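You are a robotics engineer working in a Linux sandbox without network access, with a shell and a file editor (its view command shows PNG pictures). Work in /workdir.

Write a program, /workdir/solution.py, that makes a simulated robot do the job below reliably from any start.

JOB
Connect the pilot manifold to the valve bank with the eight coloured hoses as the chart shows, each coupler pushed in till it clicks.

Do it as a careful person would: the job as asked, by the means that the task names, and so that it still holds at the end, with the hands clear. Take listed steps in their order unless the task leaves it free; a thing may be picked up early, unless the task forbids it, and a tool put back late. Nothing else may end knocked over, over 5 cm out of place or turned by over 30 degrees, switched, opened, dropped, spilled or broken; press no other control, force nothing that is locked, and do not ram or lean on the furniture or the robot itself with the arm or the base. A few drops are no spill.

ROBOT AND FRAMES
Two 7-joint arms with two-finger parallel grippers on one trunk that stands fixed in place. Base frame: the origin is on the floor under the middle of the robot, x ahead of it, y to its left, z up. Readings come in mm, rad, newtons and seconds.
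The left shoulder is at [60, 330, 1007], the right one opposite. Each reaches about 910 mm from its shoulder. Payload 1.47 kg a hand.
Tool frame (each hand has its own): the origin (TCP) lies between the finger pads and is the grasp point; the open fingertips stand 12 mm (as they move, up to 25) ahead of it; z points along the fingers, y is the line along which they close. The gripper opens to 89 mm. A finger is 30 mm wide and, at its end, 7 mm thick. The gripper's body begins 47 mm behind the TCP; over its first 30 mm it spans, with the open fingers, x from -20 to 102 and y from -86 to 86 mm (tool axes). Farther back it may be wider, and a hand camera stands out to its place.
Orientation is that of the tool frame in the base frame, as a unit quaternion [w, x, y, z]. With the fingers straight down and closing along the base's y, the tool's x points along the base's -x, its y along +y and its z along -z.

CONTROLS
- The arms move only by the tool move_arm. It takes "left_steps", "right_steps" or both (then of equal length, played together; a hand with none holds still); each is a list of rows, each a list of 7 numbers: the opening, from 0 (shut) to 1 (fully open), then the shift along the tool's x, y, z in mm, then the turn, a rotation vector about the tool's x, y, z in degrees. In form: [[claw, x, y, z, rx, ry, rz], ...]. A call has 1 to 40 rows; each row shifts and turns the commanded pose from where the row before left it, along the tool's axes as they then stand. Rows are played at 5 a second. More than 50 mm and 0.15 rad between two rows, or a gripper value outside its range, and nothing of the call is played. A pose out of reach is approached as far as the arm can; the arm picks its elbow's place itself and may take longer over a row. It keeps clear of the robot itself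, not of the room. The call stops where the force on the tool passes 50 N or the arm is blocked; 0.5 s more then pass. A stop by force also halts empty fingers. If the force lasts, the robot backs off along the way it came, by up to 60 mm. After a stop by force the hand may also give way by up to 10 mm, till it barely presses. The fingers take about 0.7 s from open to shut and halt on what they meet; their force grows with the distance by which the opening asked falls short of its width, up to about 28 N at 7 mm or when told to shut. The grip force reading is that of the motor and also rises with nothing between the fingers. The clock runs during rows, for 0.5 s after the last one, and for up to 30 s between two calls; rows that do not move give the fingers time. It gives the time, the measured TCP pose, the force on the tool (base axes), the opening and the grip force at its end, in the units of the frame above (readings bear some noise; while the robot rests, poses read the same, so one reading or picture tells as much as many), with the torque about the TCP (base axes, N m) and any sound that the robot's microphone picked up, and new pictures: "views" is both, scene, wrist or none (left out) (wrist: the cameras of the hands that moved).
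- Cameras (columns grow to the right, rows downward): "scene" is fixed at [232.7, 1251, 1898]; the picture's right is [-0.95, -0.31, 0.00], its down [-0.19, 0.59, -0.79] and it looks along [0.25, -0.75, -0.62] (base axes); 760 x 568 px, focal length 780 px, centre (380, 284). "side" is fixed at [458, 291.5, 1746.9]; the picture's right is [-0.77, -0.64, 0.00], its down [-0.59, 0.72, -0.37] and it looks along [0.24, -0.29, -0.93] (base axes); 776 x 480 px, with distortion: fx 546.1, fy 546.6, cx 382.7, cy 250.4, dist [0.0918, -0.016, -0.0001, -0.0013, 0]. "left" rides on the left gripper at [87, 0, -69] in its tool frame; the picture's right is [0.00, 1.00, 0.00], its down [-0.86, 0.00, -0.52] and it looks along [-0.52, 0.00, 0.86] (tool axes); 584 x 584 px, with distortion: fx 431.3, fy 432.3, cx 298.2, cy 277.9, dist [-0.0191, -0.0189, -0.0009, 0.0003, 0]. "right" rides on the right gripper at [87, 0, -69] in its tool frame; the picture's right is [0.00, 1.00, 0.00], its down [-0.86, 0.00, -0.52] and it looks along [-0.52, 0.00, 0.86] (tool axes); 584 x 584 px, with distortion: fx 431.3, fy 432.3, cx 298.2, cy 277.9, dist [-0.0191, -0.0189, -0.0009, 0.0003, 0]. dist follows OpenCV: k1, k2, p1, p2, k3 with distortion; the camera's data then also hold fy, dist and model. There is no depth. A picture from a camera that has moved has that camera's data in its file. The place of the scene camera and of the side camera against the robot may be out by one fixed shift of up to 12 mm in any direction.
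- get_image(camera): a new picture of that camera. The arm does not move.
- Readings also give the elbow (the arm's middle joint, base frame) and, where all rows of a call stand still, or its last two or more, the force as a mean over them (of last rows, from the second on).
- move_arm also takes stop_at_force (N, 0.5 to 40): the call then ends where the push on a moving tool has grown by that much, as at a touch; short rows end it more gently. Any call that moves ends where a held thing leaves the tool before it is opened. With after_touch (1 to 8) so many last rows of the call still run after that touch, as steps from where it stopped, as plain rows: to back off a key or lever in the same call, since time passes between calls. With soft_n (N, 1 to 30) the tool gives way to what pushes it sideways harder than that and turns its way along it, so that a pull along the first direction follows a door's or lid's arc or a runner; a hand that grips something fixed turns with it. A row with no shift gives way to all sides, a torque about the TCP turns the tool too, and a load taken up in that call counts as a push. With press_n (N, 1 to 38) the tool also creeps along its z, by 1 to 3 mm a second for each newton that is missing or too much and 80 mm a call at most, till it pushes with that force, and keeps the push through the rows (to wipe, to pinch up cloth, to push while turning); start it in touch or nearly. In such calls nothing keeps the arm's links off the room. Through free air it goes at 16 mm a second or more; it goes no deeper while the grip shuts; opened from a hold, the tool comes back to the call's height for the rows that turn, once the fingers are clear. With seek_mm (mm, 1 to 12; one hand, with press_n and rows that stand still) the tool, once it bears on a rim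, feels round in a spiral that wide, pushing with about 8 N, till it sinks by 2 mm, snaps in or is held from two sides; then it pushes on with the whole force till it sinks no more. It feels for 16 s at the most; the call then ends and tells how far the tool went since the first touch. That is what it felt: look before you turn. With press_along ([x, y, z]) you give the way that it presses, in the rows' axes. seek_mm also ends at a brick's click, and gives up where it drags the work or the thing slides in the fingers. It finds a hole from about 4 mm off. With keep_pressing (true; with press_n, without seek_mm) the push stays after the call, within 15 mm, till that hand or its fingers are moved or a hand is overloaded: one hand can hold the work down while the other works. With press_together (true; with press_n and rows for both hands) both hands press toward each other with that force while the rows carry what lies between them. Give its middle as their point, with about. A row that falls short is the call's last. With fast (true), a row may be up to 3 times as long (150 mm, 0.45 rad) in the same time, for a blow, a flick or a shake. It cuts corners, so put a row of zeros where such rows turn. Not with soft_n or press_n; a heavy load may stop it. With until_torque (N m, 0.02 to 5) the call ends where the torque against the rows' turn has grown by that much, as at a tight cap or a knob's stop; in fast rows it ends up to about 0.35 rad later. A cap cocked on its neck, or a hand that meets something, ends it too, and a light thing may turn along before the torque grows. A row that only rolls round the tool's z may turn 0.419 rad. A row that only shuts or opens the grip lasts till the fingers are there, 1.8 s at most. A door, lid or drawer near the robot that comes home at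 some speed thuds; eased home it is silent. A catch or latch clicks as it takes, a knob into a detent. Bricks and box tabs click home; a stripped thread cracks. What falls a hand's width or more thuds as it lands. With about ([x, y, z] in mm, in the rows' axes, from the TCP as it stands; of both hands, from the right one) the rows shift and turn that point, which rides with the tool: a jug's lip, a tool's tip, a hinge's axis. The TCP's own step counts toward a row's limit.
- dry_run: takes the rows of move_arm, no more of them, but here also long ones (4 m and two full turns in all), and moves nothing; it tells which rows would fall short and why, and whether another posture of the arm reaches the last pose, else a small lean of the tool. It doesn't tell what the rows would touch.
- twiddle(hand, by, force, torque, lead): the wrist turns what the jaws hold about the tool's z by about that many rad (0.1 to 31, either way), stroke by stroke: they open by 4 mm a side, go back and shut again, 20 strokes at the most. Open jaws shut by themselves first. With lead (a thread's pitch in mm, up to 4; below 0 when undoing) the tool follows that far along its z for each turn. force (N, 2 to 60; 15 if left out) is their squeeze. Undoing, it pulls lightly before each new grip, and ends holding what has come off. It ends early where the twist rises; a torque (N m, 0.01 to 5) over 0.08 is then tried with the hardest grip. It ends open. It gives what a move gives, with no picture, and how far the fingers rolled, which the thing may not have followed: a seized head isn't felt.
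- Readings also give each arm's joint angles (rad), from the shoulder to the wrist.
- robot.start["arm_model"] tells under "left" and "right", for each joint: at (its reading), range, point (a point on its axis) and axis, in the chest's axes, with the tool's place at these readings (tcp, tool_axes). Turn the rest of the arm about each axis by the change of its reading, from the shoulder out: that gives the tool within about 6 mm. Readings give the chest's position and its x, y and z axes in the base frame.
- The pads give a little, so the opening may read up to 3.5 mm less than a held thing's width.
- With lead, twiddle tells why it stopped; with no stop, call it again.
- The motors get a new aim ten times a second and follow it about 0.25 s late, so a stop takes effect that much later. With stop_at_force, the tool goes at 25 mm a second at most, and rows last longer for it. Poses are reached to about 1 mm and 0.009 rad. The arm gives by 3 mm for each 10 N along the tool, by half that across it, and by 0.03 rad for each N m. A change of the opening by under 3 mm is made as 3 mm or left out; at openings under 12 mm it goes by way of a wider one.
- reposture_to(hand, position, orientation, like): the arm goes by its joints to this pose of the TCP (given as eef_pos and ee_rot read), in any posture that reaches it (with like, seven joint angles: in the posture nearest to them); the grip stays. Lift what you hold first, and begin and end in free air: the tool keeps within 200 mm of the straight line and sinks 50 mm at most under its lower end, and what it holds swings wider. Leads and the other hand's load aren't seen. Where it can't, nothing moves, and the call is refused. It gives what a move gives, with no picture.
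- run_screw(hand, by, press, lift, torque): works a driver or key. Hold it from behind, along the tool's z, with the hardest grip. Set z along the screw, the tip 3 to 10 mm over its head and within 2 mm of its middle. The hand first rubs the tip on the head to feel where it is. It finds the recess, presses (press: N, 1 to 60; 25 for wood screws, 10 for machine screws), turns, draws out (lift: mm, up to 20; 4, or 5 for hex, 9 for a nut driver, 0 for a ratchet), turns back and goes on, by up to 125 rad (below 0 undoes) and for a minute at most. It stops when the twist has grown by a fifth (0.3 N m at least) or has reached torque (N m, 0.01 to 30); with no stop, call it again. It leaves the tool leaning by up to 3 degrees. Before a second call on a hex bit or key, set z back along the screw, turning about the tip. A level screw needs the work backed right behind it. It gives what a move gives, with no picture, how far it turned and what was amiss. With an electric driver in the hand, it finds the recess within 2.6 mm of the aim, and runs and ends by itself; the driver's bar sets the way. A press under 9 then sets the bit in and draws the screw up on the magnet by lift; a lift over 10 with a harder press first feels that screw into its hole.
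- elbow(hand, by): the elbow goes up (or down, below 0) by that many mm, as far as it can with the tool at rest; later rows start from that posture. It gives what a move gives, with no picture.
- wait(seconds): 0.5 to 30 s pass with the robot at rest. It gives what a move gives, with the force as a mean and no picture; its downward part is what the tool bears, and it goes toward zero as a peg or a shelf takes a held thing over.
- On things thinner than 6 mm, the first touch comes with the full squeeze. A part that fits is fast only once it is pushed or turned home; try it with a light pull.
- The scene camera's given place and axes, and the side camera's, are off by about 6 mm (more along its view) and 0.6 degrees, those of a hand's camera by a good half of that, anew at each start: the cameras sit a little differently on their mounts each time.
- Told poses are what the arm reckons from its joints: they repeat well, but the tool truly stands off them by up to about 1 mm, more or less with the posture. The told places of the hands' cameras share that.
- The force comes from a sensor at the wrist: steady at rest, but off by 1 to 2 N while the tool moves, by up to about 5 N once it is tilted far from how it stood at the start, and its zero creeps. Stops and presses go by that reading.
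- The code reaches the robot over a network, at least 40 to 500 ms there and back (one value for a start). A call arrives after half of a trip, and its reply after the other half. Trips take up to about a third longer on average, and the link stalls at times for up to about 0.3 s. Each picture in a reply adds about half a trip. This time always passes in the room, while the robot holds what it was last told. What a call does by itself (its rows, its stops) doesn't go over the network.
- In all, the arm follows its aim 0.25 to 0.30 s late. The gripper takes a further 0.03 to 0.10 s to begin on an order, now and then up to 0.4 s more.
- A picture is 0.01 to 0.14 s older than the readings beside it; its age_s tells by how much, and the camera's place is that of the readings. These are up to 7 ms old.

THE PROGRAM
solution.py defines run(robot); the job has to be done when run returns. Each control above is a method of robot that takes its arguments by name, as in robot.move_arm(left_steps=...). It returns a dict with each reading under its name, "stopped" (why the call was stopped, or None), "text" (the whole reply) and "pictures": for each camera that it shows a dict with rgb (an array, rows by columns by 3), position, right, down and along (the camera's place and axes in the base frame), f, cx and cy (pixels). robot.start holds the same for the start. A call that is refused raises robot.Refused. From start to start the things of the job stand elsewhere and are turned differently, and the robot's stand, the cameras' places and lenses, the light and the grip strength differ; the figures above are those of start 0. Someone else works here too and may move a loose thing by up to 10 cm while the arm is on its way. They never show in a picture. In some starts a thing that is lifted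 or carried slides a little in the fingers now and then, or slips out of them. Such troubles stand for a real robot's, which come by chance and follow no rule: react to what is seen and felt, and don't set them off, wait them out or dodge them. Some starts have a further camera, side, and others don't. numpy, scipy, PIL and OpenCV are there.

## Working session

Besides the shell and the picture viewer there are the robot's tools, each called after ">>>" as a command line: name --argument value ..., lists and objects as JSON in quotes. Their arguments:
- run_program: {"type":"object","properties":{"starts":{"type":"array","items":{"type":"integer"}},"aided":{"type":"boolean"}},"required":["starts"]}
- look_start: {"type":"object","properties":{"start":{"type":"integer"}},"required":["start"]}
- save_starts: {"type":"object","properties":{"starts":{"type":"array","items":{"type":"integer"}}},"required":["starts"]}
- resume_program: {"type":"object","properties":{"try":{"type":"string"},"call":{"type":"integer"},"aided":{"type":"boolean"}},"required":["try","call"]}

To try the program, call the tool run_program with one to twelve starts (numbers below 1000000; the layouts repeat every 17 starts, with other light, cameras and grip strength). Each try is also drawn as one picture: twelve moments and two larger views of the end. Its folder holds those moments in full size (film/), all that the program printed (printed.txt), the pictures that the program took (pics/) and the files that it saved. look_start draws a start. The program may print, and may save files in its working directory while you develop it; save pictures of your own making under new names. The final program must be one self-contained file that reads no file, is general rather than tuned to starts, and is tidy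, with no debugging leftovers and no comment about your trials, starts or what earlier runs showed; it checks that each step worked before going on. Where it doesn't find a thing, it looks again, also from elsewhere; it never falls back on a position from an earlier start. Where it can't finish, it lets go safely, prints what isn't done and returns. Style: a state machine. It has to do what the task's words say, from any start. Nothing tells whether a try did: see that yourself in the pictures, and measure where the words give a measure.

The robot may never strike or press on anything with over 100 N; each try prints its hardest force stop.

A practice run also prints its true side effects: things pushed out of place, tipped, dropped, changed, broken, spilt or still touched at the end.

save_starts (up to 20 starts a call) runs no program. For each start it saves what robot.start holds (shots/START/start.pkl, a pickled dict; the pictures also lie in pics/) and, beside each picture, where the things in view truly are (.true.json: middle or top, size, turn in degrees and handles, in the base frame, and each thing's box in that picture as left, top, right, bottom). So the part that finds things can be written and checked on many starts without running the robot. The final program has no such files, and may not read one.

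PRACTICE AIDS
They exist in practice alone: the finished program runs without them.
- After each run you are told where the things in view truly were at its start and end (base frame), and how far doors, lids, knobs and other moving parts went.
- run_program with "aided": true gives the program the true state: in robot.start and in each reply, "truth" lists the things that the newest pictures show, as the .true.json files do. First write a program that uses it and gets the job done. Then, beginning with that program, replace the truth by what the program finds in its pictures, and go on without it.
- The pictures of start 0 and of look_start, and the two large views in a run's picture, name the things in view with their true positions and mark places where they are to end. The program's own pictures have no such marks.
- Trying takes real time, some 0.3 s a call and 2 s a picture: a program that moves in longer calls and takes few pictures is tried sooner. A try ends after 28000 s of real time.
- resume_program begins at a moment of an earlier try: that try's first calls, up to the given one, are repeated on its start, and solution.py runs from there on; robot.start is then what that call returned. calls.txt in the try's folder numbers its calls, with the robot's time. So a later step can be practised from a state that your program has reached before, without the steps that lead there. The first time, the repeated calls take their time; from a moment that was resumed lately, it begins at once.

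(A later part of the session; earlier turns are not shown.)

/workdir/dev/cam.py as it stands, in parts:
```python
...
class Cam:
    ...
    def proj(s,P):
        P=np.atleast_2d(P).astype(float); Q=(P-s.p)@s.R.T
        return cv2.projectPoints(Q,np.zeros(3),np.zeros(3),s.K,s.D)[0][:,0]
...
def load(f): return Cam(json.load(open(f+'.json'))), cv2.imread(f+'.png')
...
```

```bash
cd /workdir; ls -l --time-style=full-iso runs/01*/printed.txt; cat runs/010_start0/printed.txt | cut -c1-200
```

```text
-rw-r--r-- 1 agent agent 3934 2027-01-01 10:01:14.036455142 +0000 runs/010_start0/printed.txt
-rw-r--r-- 1 agent agent 3991 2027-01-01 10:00:58.316454390 +0000 runs/010_start17/printed.txt
-rw-r--r-- 1 agent agent 3917 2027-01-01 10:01:13.836455132 +0000 runs/010_start34/printed.txt
--- 1 left 12 rows real 2.4
   t 3.3 err [-0.7 -0.1 -0.5] 0.11 F [-0.6, -0.2, -0.2] gap 17.6 stopped None q [0.452, 0.325, -0.4, 1.852, 0.147, 0.991, -1.578]
--- 2 left 9 rows real 4.2
   t 5.9 err [ 1.6 -0.3  1.3] 0.17 F [-0.1, 0.0, -0.1] gap 17.6 stopped None q [0.709, 0.398, -0.545, 1.778, 0.237, 1.03, -0.272]
--- 3 left 5 rows real 5.7
   t 7.8 err [-0.9  0.2  0.2] 0.13 F [0.0, -0.1, 0.0] gap 17.6 stopped None q [0.401, 0.22, 0.003, 2.246, 1.018, -0.042, -0.974]
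--- 4 left 5 rows real 7.5
   t 10.4 err [ 0.4 -0.1  0.3] 0.14 F [-0.2, -0.2, 0.0] gap 17.6 stopped None q [-0.269, 0.806, 0.698, 2.367, 0.017, -1.244, -0.497]
--- 5 left 3 rows real 9.6
   t 12.4 err [-0.6  1.7  0.4] 0.18 F [-0.2, 0.2, -0.3] gap 17.6 stopped None q [-0.154, 1.051, 0.635, 2.018, -0.023, -1.143, -0.553]
--- 6 left 3 rows real 11.3
   t 14.6 err [ 1.1 -0.4 -1.4] 0.25 F [-0.1, 0.3, 0.4] gap 17.6 stopped None q [0.257, 1.216, 0.674, 1.566, 0.572, -1.311, -0.768]
--- 7 left 4 rows real 12.4
   t 16.2 err [-0.8  0.   0.6] 0.36 F [-0.2, -0.1, 0.1] gap 17.6 stopped None q [-0.11, 1.016, 0.663, 2.159, 0.351, -1.456, -0.557]
--- 8 left 22 rows real 16.1
   t 21.4 err [ 0.6 -0.7  0.4] 0.44 F [0.1, -0.4, 0.2] gap 17.6 stopped None q [0.26, 0.307, -0.185, 1.852, 0.066, 0.984, -1.531]
--- 9 left 13 rows real 19.6
   t 26.1 err [ 0.8  1.8 -0.3] 0.48 F [-0.5, -0.3, 0.1] gap 17.6 stopped None q [-0.452, 0.953, 0.929, 2.367, 0.042, -1.246, -0.733]
--- 10 left 13 rows real 22.2
   t 30.2 err [-0.2 -2.7 -0.3] 0.11 F [0.3, 0.2, 0.0] gap 17.6 stopped None q [-0.784, 0.527, 1.037, 1.827, -0.513, 1.084, -1.127]
--- 11 right 6 rows real 23.7
   t 32.2 err [ 0.1 -0.1  0.2] 0.23 F [0.4, 0.2, 0.3] gap 17.6 stopped None q [1.396, -0.003, -1.288, 2.091, -0.002, 1.056, -2.244]
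--- 12 right 6 rows real 24.9
   t 34.1 err [-0.2  0.4 -0.3] 0.11 F [1.0, 0.0, -0.1] gap 17.6 stopped None q [1.037, 0.592, -1.131, 1.82, 0.597, 1.121, -1.876]
--- 13 right 9 rows real 26.6
   t 36.8 err [0.2 0.2 0.6] 0.22 F [0.5, 0.0, -0.1] gap 17.6 stopped None q [1.229, 0.799, -1.299, 1.738, 0.808, 1.257, -0.625]
--- 14 right 5 rows real 27.8
   t 38.5 err [-0.4 -0.3 -0.2] 0.33 F [-0.1, -0.4, -0.7] gap 17.6 stopped None q [1.477, 0.543, -1.194, 2.173, 1.609, 0.38, -1.278]
--- 15 right 5 rows real 30.1
   t 42.2 err [ 0.4 -0.1  0.5] 0.1 F [-0.7, -0.5, -1.4] gap 17.6 stopped None q [-0.255, 0.794, 0.679, 2.368, 0.016, -1.241, -0.476]
--- 16 right 3 rows real 31.8
   t 43.5 err [ 0.3  0.2 -0.2] 0.15 F [-0.6, -0.3, -2.3] gap 17.6 stopped None q [-0.14, 1.047, 0.621, 2.011, -0.021, -1.14, -0.538]
--- 17 right 3 rows real 33.3
   t 45.7 err [-0.7 -1.2 -0.1] 0.27 F [-0.4, -0.6, -2.1] gap 17.6 stopped None q [0.257, 1.203, 0.661, 1.588, 0.569, -1.311, -0.75]
--- 18 right 4 rows real 34.4
   t 47.4 err [-0.4  0.2 -0.1] 0.31 F [-0.8, -0.3, -1.8] gap 17.6 stopped None q [-0.093, 1.014, 0.648, 2.152, 0.361, -1.457, -0.543]
--- 19 right 22 rows real 37.5
   t 52.6 err [-0.1  0.5  0.5] 0.3 F [0.0, 0.3, -0.1] gap 17.6 stopped None q [0.251, 0.305, -0.173, 1.855, 0.059, 0.984, -1.52]
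--- 20 right 13 rows real 40.7
   t 57.2 err [0.8 0.2 0.1] 0.26 F [-0.6, -0.6, -1.6] gap 17.6 stopped None q [-0.438, 0.941, 0.913, 2.365, 0.035, -1.244, -0.71]
--- 21 right 13 rows real 43.3
   t 61.3 err [-1.1  0.9 -0.5] 0.2 F [-0.1, 0.0, 0.2] gap 17.6 stopped None q [-0.817, 0.55, 1.077, 1.829, -0.546, 1.096, -1.11]
--- 22 left 21 rows real 46.4
   t 66.2 err [ 0.9  0.9 -0.4] 0.43 F [-0.4, 0.3, 0.0] gap 17.6 stopped None q [-0.173, -0.265, 0.419, 1.796, 1.468, 0.117, -1.358]
--- 23 pic side real 47.3
--- 24 left 12 rows real 48.9
   t 69.7 err [ 0.5 -0.2  0.4] 0.46 F [-0.5, 0.3, 0.0] gap 17.6 stopped None q [-0.127, -0.258, 0.389, 1.789, 1.517, 0.101, -2.991]
--- 25 pic side real 49.7
--- 26 left 10 rows real 51.3
   t 73.0 err [-0.6 -0.5  0. ] 0.44 F [-0.2, 0.1, 0.0] gap 17.6 stopped None q [0.888, -0.314, -0.576, 1.983, -0.054, -0.141, -3.079]
--- 27 pic side real 52.2
```

```bash
cd /workdir; cat > tmp/a.py <<'EOF'
import sys,glob,pickle; sys.path.insert(0,'dev')
from cam import *
from scipy.spatial.transform import Rotation as Rot
log=pickle.load(open('runs/010_start0/log.pkl','rb'))
fs=sorted(glob.glob('runs/010_start0/pics/*side.png'))[1:]
out=[]
for f,i,ax in zip(fs,(21,23,25),(1,0,1)):
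    c,im=load(f[:-4]); r=log[i]; q=r['left_ee_rot']; R=Rot.from_quat([*q[1:],q[0]]).as_matrix(); p=np.array(r['left_eef_pos'])
    k=3
    Z,U=np.meshgrid(np.arange(-280,50,1/k),np.arange(-110,130,1/k))
    P=p+Z.reshape(-1,1)*R[:,2]+U.reshape(-1,1)*R[:,ax]
    uv=c.proj(P).reshape(*Z.shape,2).astype(np.float32)
    o=cv2.remap(im,uv[...,0],uv[...,1],cv2.INTER_CUBIC); o=(255*(o/255.)**0.7).astype(np.uint8)
    for z in range(-275,50,25): cv2.line(o,((z+280)*k,0),((z+280)*k,2000),(0,255,255) if z==0 else (255,120,0),1); cv2.putText(o,str(z),((z+280)*k,12),0,0.45,(0,0,255))
    for u in range(-100,130,25): cv2.line(o,(0,(u+110)*k),(2000,(u+110)*k),(0,255,255) if u==0 else (255,120,0),1); cv2.putText(o,str(u),(0,(u+110)*k),0,0.45,(0,0,255))
    out.append(o); print(R.T@(c.p-p))
cv2.imwrite('tmp/m.png',np.hstack(out[:2]))
EOF
python3 tmp/a.py
```

```text
[ 346.13131736  -28.15777033 -186.44653687]
[ -29.98501769 -347.78555147 -181.72368834]
[-346.48348673  -28.72622299 -184.33005055]
```

View /workdir/tmp/m.png

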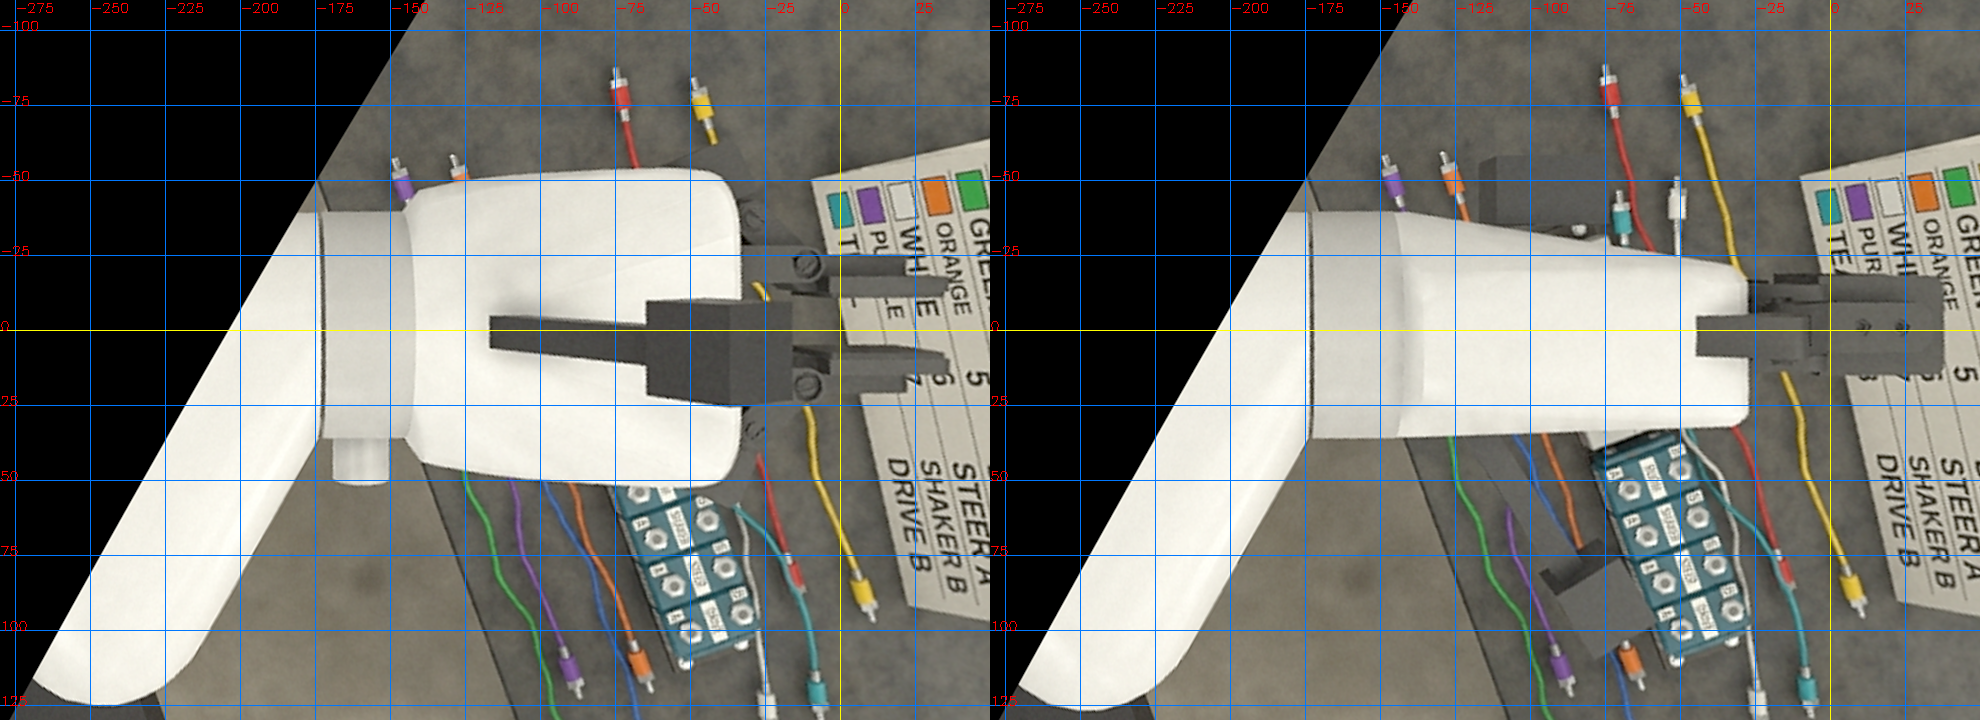

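```bash
cd /workdir && ls && ls dev runs shots | head -80 && cat dev/base.py dev/kin.py
```

```text
dev
pics
runs
shots
solution.py
start0
tmp
dev:
base.py
cam.py
e1.py
e2.py
kin.py
mont.py

runs:
002_start0
003_start0
004_start0
005_start0
006_start0
007_start0
008_start0
009_start0
010_start0
010_start17
010_start34

shots:
0
1
10
11
12
13
14
15
16
2
3
4
5
6
7
8
9
import numpy as np, cv2, pickle, time
from scipy.spatial.transform import Rotation as Rot

def unit(v):
    v = np.asarray(v, float); return v / np.linalg.norm(v)
def frame(z, y):
    z = unit(z); y = np.asarray(y, float); y = unit(y - z * (y @ z))
    return np.column_stack([np.cross(y, z), y, z])
def rot(axis, deg):
    return Rot.from_rotvec(unit(axis) * np.radians(deg)).as_matrix()
DOWN = frame([0, 0, -1], [0, 1, 0])
class Bot:
    def __init__(s, robot):
        s.robot = robot; s.last = robot.start; s.claw = {h: min(1, robot.start[h + '_finger_gap'] / 89) for h in ('left', 'right')}; s.log = []; s.t0 = time.time()
    def pose(s, h):
        q = s.last[h + '_ee_rot']
        return np.array(s.last[h + '_eef_pos'], float), Rot.from_quat([q[1], q[2], q[3], q[0]]).as_matrix()
    def rows(s, h, way, claw=None, step=45, turn=0.14):
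        p, R = s.pose(h); out = []
        if claw is not None: s.claw[h] = claw
        for p1, R1 in way:
            p1 = np.asarray(p1, float); R1 = R if R1 is None else R1
            rv = Rot.from_matrix(R.T @ R1).as_rotvec()
            n = max(1, int(np.ceil(max(np.linalg.norm(p1 - p) / step, np.linalg.norm(rv) / turn))))
            d = (p1 - p) / n
            for i in range(n):
                out.append([s.claw[h], *map(float, R.T @ d), *map(float, np.degrees(rv / n))])
                R = R @ Rot.from_rotvec(rv / n).as_matrix()
            p = p1
        return out
    def note(s, r, tag=''):
        if 'time' in r: s.last = {**s.last, **r}
        s.log.append({k: v for k, v in r.items()})
        print(f'--- {len(s.log)} {tag} real {time.time()-s.t0:.1f}')
        return r
    def go(s, h, way, claw=None, step=45, turn=0.14, show=False, **kw):
        rows = s.rows(h, way, claw, step, turn)
        while len(rows) > 40:
            s.note(s.robot.move_arm(**{h + '_steps': rows[:40]})); rows = rows[40:]
        r = s.note(s.robot.move_arm(**{h + '_steps': rows}, **kw), f'{h} {len(rows)} rows')
        p, R = s.pose(h)
        R1 = way[-1][1] if way[-1][1] is not None else R
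        print('   t', r['time'], 'err', np.round(p - way[-1][0], 1), round(np.degrees(Rot.from_matrix(R.T @ R1).magnitude()), 2), 'F', r[h + '_force'], 'gap', r[h + '_finger_gap'], 'stopped', r['stopped'], 'q', r[h + '_joint angles'])
        if show: print(r['text'])
        return r
    def grip(s, h, claw, n=1, **kw):
        s.claw[h] = claw
        r = s.note(s.robot.move_arm(**{h + '_steps': [[claw, 0, 0, 0, 0, 0, 0]] * n}, **kw), 'grip')
        print('   gap', r[h + '_finger_gap'], r[h + '_grip_force'], r[h + '_force'], r[h+'_eef_pos'])
        return r
    def pic(s, cam):
        return s.note(s.robot.get_image(camera=cam), 'pic ' + cam)
    def save(s):
        pickle.dump(s.log, open('log.pkl', 'wb'))
    def post(s, h, p, R, like):
        q = Rot.from_matrix(R).as_quat()
        r = s.note(s.robot.reposture_to(hand=h, position=[float(v) for v in p], orientation=[float(q[3]), *map(float, q[:3])], like=[float(v) for v in like]), 'reposture')
        p1, R1 = s.pose(h)
        print('   t', r['time'], 'err', np.round(p1 - p, 1), round(np.degrees(Rot.from_matrix(R.T @ R1).magnitude()), 2), 'F', r[h + '_force'], 'gap', r[h + '_finger_gap'], 'stopped', r['stopped'], 'q', r[h + '_joint angles'], 'like', np.round(like, 2))
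        return r
def ins(yaw,th): return rot([0,0,1],yaw)@rot([0,1,0],-th)@rot([0,0,1],180)@DOWN
def insB(yaw,th): return rot([0,0,1],yaw)@rot([0,1,0],-th)@DOWN
def truth(r, name):
    for t in r.get('truth', {}) if isinstance(r.get('truth'), list) else r.get('truth', {}).get('things', []):
        if name in t['name']: print('      ', t)
class Kin:
    def __init__(s, start, h):
        m = start['arm_model'][h]
        C = np.array(start['chest axes'], float).T; c = np.array(start['chest position'], float)
        s.at = np.array(m['at']); s.lim = np.array(m['range'])
        s.pt = np.array(m['point']) @ C.T + c; s.ax = np.array([unit(a) for a in m['axis']]) @ C.T
        s.tcp = C @ np.array(m['tcp']) + c
        u, _, vt = np.linalg.svd(C @ np.array(m['tool_axes']).T); s.R0 = u @ vt
        s.K = np.array([[[0, -a[2], a[1]], [a[2], 0, -a[0]], [-a[1], a[0], 0]] for a in s.ax]); s.K2 = s.K @ s.K
    def fk(s, q):
        d = np.asarray(q) - s.at
        Rs = np.eye(3) + np.sin(d)[:, None, None] * s.K + (1 - np.cos(d))[:, None, None] * s.K2
        R = np.eye(3); t = np.zeros(3); P = np.zeros((7, 3)); A = np.zeros((7, 3))
        for i in range(7):
            P[i] = R @ s.pt[i] + t; A[i] = R @ s.ax[i]
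            R = R @ Rs[i]; t = P[i] - R @ s.pt[i]
        return R @ s.tcp + t, R @ s.R0, P, A
    def ik(s, p, R, q, iters=60, margin=0.08):
        q = np.array(q, float); lo = s.lim[:, 0] + margin; hi = s.lim[:, 1] - margin; lo[3] = 0.55
        for it in range(iters):
            p0, R0, P, A = s.fk(q)
            e = np.r_[p - p0, 200 * cv2.Rodrigues(R @ R0.T)[0].ravel()]
            n = np.linalg.norm(e)
            if n < 0.3: return q, True
            J = np.vstack([np.cross(A, p0 - P).T, 200 * A.T])
            if n > 80: e *= 80 / n
            dq = J.T @ np.linalg.solve(J @ J.T + 100 * np.eye(6), e)
            stuck = ((q <= lo) & (dq < 0)) | ((q >= hi) & (dq > 0))
            if stuck.any():
                J[:, stuck] = 0; dq = J.T @ np.linalg.solve(J @ J.T + 100 * np.eye(6), e)
            q = np.clip(q + dq, lo, hi)
        return q, False
    def at_point(s, q, p):
        q = np.array(q, float)
        for it in range(30):
            p0, R0, P, A = s.fk(q); e = p - p0; n = np.linalg.norm(e)
            if n < 0.5: break
            J = np.cross(A, p0 - P).T; J[:, 4:] = 0
            q = np.clip(q + J.T @ np.linalg.solve(J @ J.T + 100 * np.eye(3), e * min(1, 60 / n)), s.lim[:, 0] + .08, s.lim[:, 1] - .08)
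        return q
def swing(b, k, h, q1, n=4):
    q0 = np.array(b.last[h + '_joint angles']); p0 = k.fk(q0)[0]; p1 = k.fk(q1)[0]
    for t in np.linspace(0, 1, n + 1)[1:]:
        q = k.at_point(q0 + (q1 - q0) * t, p0 + (p1 - p0) * t); p, R = k.fk(q)[:2]
        b.post(h, p, R, q)
```

```bash
cd /workdir && cat dev/cam.py dev/mont.py dev/e2.py; ls dev; ls shots/0 shots/0/pics; cat shots/0/pics/000_scene.true.json | head -c 3000
```

```text
import numpy as np, cv2, json
class Cam:
    def __init__(s,d):
        s.p=np.array(d['position'],float); s.R=np.array([d['right'],d['down'],d['along']],float)
        s.K=np.array([[d['f'],0,d['cx']],[0,d.get('fy',d['f']),d['cy']],[0,0,1.]]); s.D=np.array(d.get('dist',[0]*5),float)
    def proj(s,P):
        P=np.atleast_2d(P).astype(float); Q=(P-s.p)@s.R.T
        return cv2.projectPoints(Q,np.zeros(3),np.zeros(3),s.K,s.D)[0][:,0]
    def ray(s,uv):
        n=cv2.undistortPoints(np.array(uv,float).reshape(-1,1,2),s.K,s.D)[:,0]
        d=np.c_[n,np.ones(len(n))]@s.R
        return d/np.linalg.norm(d,axis=1)[:,None]
    def plane(s,uv,z):
        d=s.ray(uv); return s.p+d*((z-s.p[2])/d[:,2])[:,None]
def load(f): return Cam(json.load(open(f+'.json'))), cv2.imread(f+'.png')
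def tri(obs):
    A=np.zeros((3,3));b=np.zeros(3)
    for c,uv in obs:
        d=c.ray(uv)[0];M=np.eye(3)-np.outer(d,d);A+=M;b+=M@c.p
    P=np.linalg.solve(A,b); return P,[np.round(c.proj(P)[0]-uv,1) for c,uv in obs]
def ortho(c,im,z,x0,x1,y0,y1,k):
    X,Y=np.meshgrid(np.arange(x1,x0,-1/k),np.arange(y1,y0,-1/k),indexing='ij')
    uv=c.proj(np.c_[X.ravel(),Y.ravel(),np.full(X.size,z)]).reshape(*X.shape,2).astype(np.float32)
    return cv2.remap(im,uv[...,0],uv[...,1],cv2.INTER_CUBIC)
import sys,cv2,numpy as np
def mont(files,out,cols=3,size=None,label=True):
    ims=[]
    for f in files:
        im=cv2.imread(f) if isinstance(f,str) else f
        if size: im=cv2.resize(im,size,interpolation=cv2.INTER_AREA)
        im=im.copy()
        if label and isinstance(f,str): cv2.putText(im,f.split('/')[-1][:-4],(5,18),0,0.6,(0,255,255),2)
        ims.append(im)
    h=max(i.shape[0] for i in ims); w=max(i.shape[1] for i in ims)
    ims=[cv2.copyMakeBorder(i,0,h-i.shape[0],0,w-i.shape[1],0) for i in ims]
    while len(ims)%cols: ims.append(ims[0]*0)
    cv2.imwrite(out,np.vstack([np.hstack(ims[i:i+cols]) for i in range(0,len(ims),cols)]))
if __name__=='__main__':
    out,cols,s=sys.argv[1],int(sys.argv[2]),int(sys.argv[3])
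    mont(sys.argv[4:],out,cols,(s,s) if s else None)
def run(robot):
    b = Bot(robot)
    try:
        for h, s in (('left', 1), ('right', -1)):
            RP = rot([0,0,1], 90 * s) @ ins(0, 0) if False else rot([0,0,1], -90 * s) @ ins(0, 0)
            yaw = -20 * s
            if h == 'right':
                b.go(h, [([520, -280, 950], rot([0,0,1], -45) @ DOWN)], claw=0.2)
            b.go(h, [([600, 280 * s, 900], RP)], claw=0.2)
            b.go(h, [([600, 200 * s, 900], ins(yaw, 0))])
            b.go(h, [([620, 170 * s, 900], ins(yaw, 40))])
            b.go(h, [([620, 130 * s, 900], ins(yaw, 78))])
            b.go(h, [([690, 100 * s, 850], ins(yaw, 78))], views='scene')
            b.go(h, [([690, 30 * s, 850], ins(0, 78))])
            b.go(h, [([640, 170 * s, 850], ins(0, 78))])
            b.go(h, [([620, 130 * s, 900], ins(yaw, 78)), ([600, 200 * s, 900], ins(yaw, 0)), ([600, 280 * s, 900], RP)])
            b.go(h, [([620, 130 * s, 900], ins(yaw, 78))])
            b.go(h, [([600, 280 * s, 900], RP)])
        h = 'left'
        b.go(h, [([600, 200, 950], ins(-20, 0)), ([620, 200, 1400], ins(-20, 90))]); b.pic('side')
        b.go(h, [([620, 200, 1400], ins(-20, 90) @ rot([0,0,1], 90))]); b.pic('side')
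        b.go(h, [([620, 200, 1400], ins(-20, 90) @ rot([0,0,1], 170))]); b.pic('side')
    finally:
        b.save()
base.py
cam.py
e1.py
e2.py
kin.py
mont.py
shots/0:
pics
start.pkl

shots/0/pics:
000_left.json
000_left.png
000_left.true.json
000_right.json
000_right.png
000_right.true.json
000_scene.json
000_scene.png
000_scene.true.json
000_side.json
000_side.png
000_side.true.json
{"time_s": 0.0, "things": [{"name": "red pilot hose", "centre": [794.0, 72.0, 743.0], "corners": [[798.0, 295.0, 747.0], [798.0, 295.0, 747.0], [798.0, -150.0, 747.0], [798.0, -150.0, 747.0]], "top_z": 747.0, "box": [257, 275, 336, 403]}, {"name": "red coupler", "centre": [801.0, 319.0, 747.0], "size": [17.0, 14.0, 53.0], "yaw": -9.0, "tilt": 90, "foot_top_z": [736.0, 758.0], "box": [241, 402, 259, 422]}, {"name": "red coupler", "centre": [796.0, -175.0, 747.0], "size": [17.0, 14.0, 53.0], "yaw": -4.0, "tilt": 90, "foot_top_z": [736.0, 758.0], "box": [334, 264, 345, 277]}, {"name": "blue pilot hose", "centre": [611.0, -121.0, 743.0], "corners": [[602.0, 103.0, 747.0], [602.0, 103.0, 747.0], [621.0, -345.0, 747.0], [621.0, -345.0, 747.0]], "top_z": 747.0, "box": [379, 244, 428, 360]}, {"name": "blue coupler", "centre": [601.0, 127.0, 747.0], "size": [17.0, 14.0, 53.0], "yaw": 2.0, "tilt": 90, "foot_top_z": [736.0, 758.0], "box": [371, 360, 382, 379]}, {"name": "blue coupler", "centre": [622.0, -369.0, 747.0], "size": [17.0, 14.0, 53.0], "yaw": 2.0, "tilt": 90, "foot_top_z": [736.0, 758.0], "box": [425, 233, 432, 246]}, {"name": "yellow pilot hose", "centre": [862.0, 36.0, 743.0], "corners": [[870.0, 260.0, 747.0], [855.0, -188.0, 747.0], [855.0, -188.0, 747.0], [870.0, 260.0, 747.0]], "top_z": 747.0, "box": [232, 262, 320, 383]}, {"name": "yellow coupler", "centre": [871.0, 284.0, 747.0], "size":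 [17.0, 14.0, 53.0], "yaw": -2.0, "tilt": 90, "foot_top_z": [736.0, 758.0], "box": [218, 382, 234, 402]}, {"name": "yellow coupler", "centre": [854.0, -212.0, 747.0], "size": [17.0, 14.0, 53.0], "yaw": -2.0, "tilt": 90, "foot_top_z": [736.0, 758.0], "box": [317, 250, 329, 264]}, {"name": "green pilot hose", "centre": [539.0, -106.0, 743.0], "corners": [[539.0, 118.0, 747.0], [539.0, 118.0, 747.0], [539.0, -330.0, 747.0], [539.0, -330.0, 747.0]], "top_z": 747.0, "box": [405, 284, 445, 372]}, {"name": "green coupler", "centre": [539.0, 142.0, 747.0], "size": [17.0, 14.0, 53.0], "yaw": 0.0, "tilt": 90, "foot_top_z": [736.0, 758.0], "box": [397, 371, 408, 391]}, {"name": "green coupler", "centre": [538.0, -355.0, 747.0], "size": [17.0, 14.0, 53.0], "yaw": 0.0, "tilt": 90, "foot_top_z": [736.0, 758.0]}, {"name": "orange pilot hose", "centre": [630.0, 45.0, 743.0], "corners": [[630.0, 269.0, 747.0], [630.0, 269.0, 747.0], [630.0, -179.0, 747.0], [630.0, -179.0, 747.0]], "top_z": 747.0, "box": [340, 281, 406, 413]}, {"name": "orange coupler", "centre": [630.0, 293.0, 747.0], "size": [17.0, 14.0, 53.0], "yaw": 0.0, "tilt": 90, "foot_top_z": [736.0, 758.0], "box": [329, 412, 342, 434]}, {"name": "orange coupler", "centre": [630.0, -203.0, 747.0], "size": [17.0, 14.0, 53.0], "yaw": 0.0, "tilt": 90, "foot_top_z": [736.0, 758.0], "box": [403, 269, 412, 284]}, {"name": "white pilot hose", "centre": [769.0, -42.0, 745.0], "corners": [[816.0, 173.0, 747.0], [736.0, -260.0, 747.0], [736.0, -260.0, 747.0], [816.0, 173.0, 747.0]], "top_z": 748.0, "box": [274, 255, 374, 361]
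```

View /workdir/start0/pics/000_scene.png

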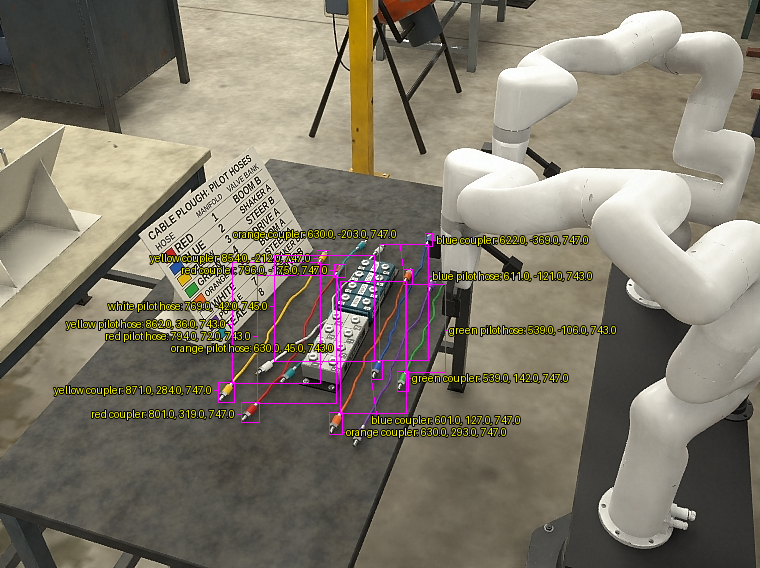

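```bash
cd /workdir && for r in runs/*; do echo $r $(ls $r/pics | grep png | tr '\n' ' '); done; cat dev/e1.py; cat runs/009_start0/calls.txt | cut -c1-200
```

```text
runs/002_start0 000_left.png 000_right.png 000_scene.png 000_side.png 001_left.png 002_left.png 003_left.png 005_left.png 006_left.png 007_left.png 009_left.png 010_left.png 012_left.png 015_right.png 018_right.png 021_right.png 022_left.png 024_right.png 025_left.png 027_right.png 030_right.png 031_left.png
runs/003_start0 000_left.png 000_right.png 000_scene.png 000_side.png 001_left.png 002_left.png 006_left.png 007_left.png 007_scene.png
runs/004_start0 008_left.png 008_scene.png 013_side.png 014_scene.png 015_left.png 015_scene.png
runs/005_start0 017_left.png 017_scene.png 018_left.png 033_left.png 034_left.png 035_left.png 035_scene.png 036_side.png
runs/006_start0 018_left.png 018_scene.png 051_left.png
runs/007_start0 018_left.png 018_scene.png 020_left.png 024_left.png 025_left.png 025_scene.png 026_side.png
runs/008_start0 025_left.png 039_left.png 061_left.png 090_left.png
runs/009_start0 026_left.png 046_left.png 061_left.png
runs/010_start0 000_left.png 000_right.png 000_scene.png 000_side.png 006_scene.png 021_scene.png 030_side.png 033_side.png 036_side.png
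runs/010_start17 000_left.png 000_right.png 000_scene.png 000_side.png 006_scene.png 019_scene.png 028_side.png 030_side.png 033_side.png
runs/010_start34 000_left.png 000_right.png 000_scene.png 000_side.png 007_scene.png 021_scene.png 030_side.png 033_side.png 036_side.png
def run(robot):
    b = Bot(robot)
    try:
        T = rot([0,1,0],-20) @ DOWN
        r = b.go('left', [([650, 120, 900], DOWN)], views='wrist', show=True)
        print(r.keys())
        b.go('left', [([700, 120, 840], DOWN)], views='wrist')
        b.go('left', [([720, 120, 840], rot([0,1,0],20) @ DOWN)], views='wrist')
        b.go('left', [([640, 20, 840], DOWN)], views='wrist')
        b.go('left', [([680, -80, 840], DOWN)], views='wrist')
        b.go('left', [([630, 293, 840], DOWN)], views='wrist')
        b.go('left', [([630, 293, 790], DOWN)], views='wrist')
        b.go('left', [([630, 200, 950], DOWN), ([750, 50, 950], rot([0,1,0],-35) @ DOWN)], views='wrist')
        r = b.pic('left'); print(r.keys(), r['text'])
        print(robot.dry_run(left_steps=[[1,-400,0,0,0,0,0]])['text'])
        # look at the left gripper with the right camera
        b.go('left', [([560, 100, 1050], DOWN)])
        Rr = frame([0,0.857,-0.515],[ -1,0,0])
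        Rr = rot([1,0,0],59) @ rot([0,0,1],90) @ DOWN
        b.go('right', [([560, -150, 1020], Rr)], views='wrist')
        b.grip('left', 0.16); b.pic('right')
        b.go('left', [([560, 100, 1050], rot([0,0,1],-90)@DOWN)]); b.pic('right'); b.pic('left')
        b.grip('left', 0.35); b.pic('right'); b.pic('left')
        b.grip('left', 1); b.pic('right')
        b.grip('left', 0); b.pic('right'); b.pic('left')
    finally:
        b.save()
1 3.1 s move_arm
2 4.4 s move_arm
3 6.1 s move_arm
4 7.0 s move_arm
5 8.3 s move_arm
6 9.9 s move_arm
7 12.1 s reposture_to
8 13.9 s reposture_to
9 17.2 s reposture_to
10 17.4 s get_image
11 17.7 s get_image
12 19.6 s move_arm
13 20.9 s move_arm
14 25.2 s move_arm
15 26.4 s move_arm
16 27.6 s move_arm
17 29.5 s move_arm
18 30.7 s move_arm
19 32.1 s move_arm
20 33.0 s move_arm
21 33.9 s move_arm
22 34.8 s move_arm
23 35.7 s move_arm
24 36.6 s move_arm
25 37.6 s move_arm
26 38.5 s move_arm
27 39.4 s move_arm
28 40.3 s move_arm
29 41.2 s move_arm
30 42.1 s move_arm
31 43.1 s move_arm
32 44.0 s move_arm
33 44.9 s move_arm
34 45.1 s get_image
35 46.1 s move_arm
36 47.0 s move_arm
37 48.0 s move_arm
38 48.9 s move_arm
39 49.8 s move_arm
40 50.7 s move_arm
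41 51.6 s move_arm
42 52.5 s move_arm
43 53.4 s move_arm
44 54.5 s move_arm
45 55.4 s move_arm
46 56.3 s move_arm
47 56.5 s get_image
```

```bash
cd /workdir && python dev/mont.py tmp/m.png 4 0 $(for i in 1 2 3 4 5 6 7 8; do echo shots/$i/pics/000_scene.png; done) && python -c "
import cv2
im=cv2.imread('tmp/m.png');print(im.shape);cv2.imwrite('tmp/m.png',cv2.resize(im,None,fx=0.65,fy=0.65,interpolation=cv2.INTER_AREA))"
```

```text
(1136, 3040, 3)
```

View /workdir/tmp/m.png

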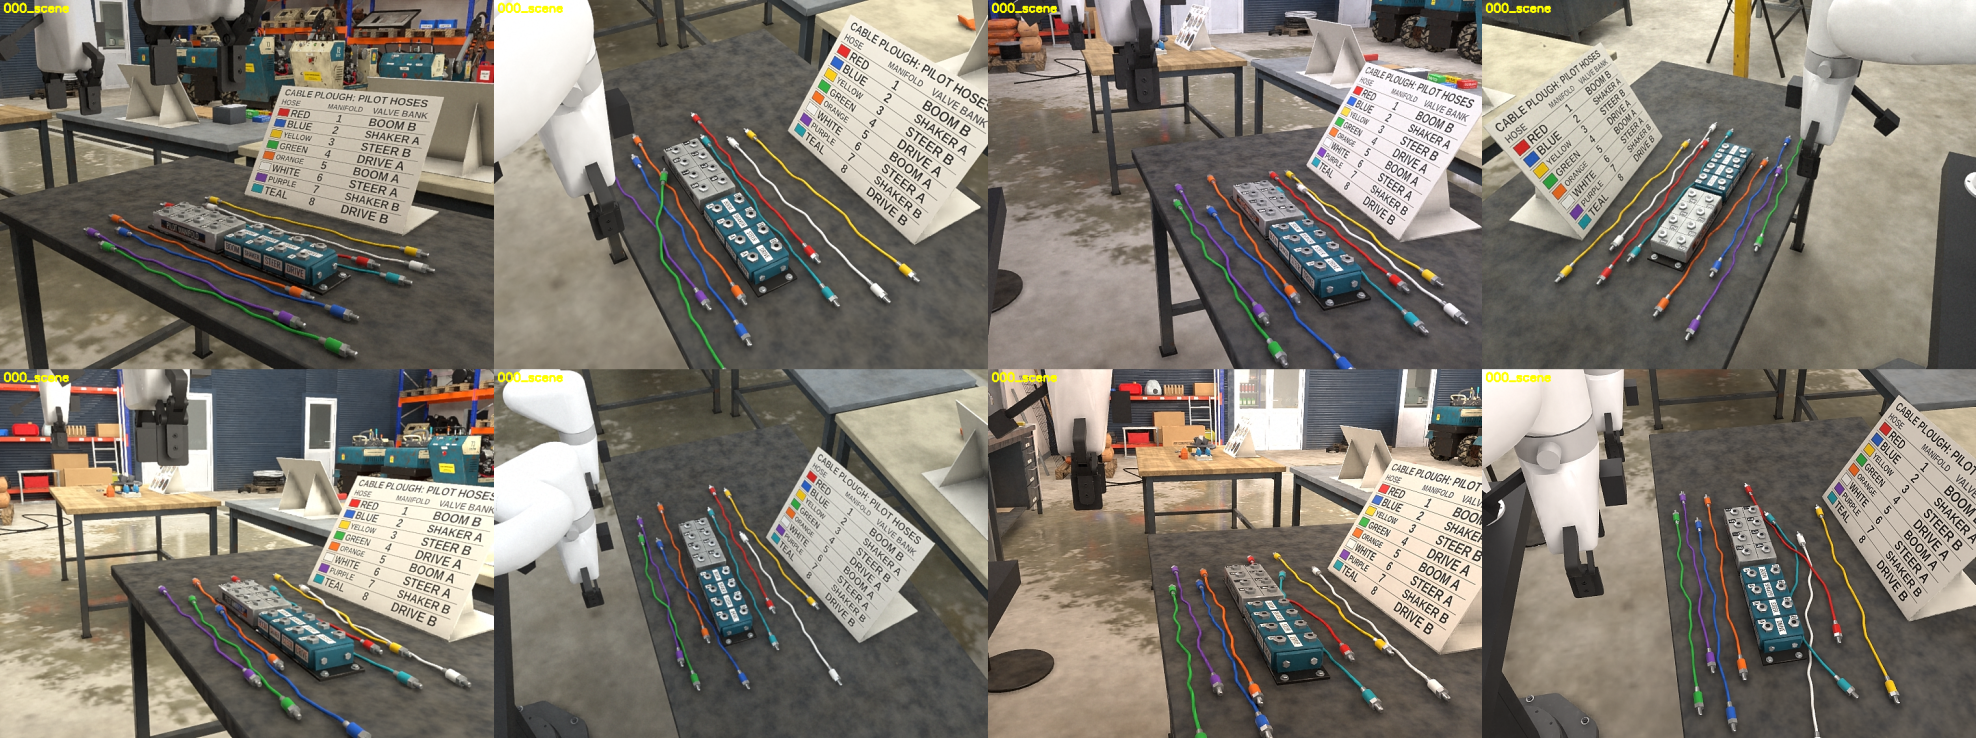

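```bash
cd /workdir && python dev/mont.py tmp/m.png 3 0 runs/002_start0/pics/001_left.png runs/002_start0/pics/002_left.png runs/002_start0/pics/007_left.png runs/003_start0/pics/007_left.png runs/005_start0/pics/017_left.png runs/005_start0/pics/033_left.png; python dev/mont.py tmp/m2.png 2 0 runs/005_start0/pics/035_scene.png runs/005_start0/pics/036_side.png runs/007_start0/pics/025_scene.png runs/007_start0/pics/026_side.png
```

```text
(no output)
```

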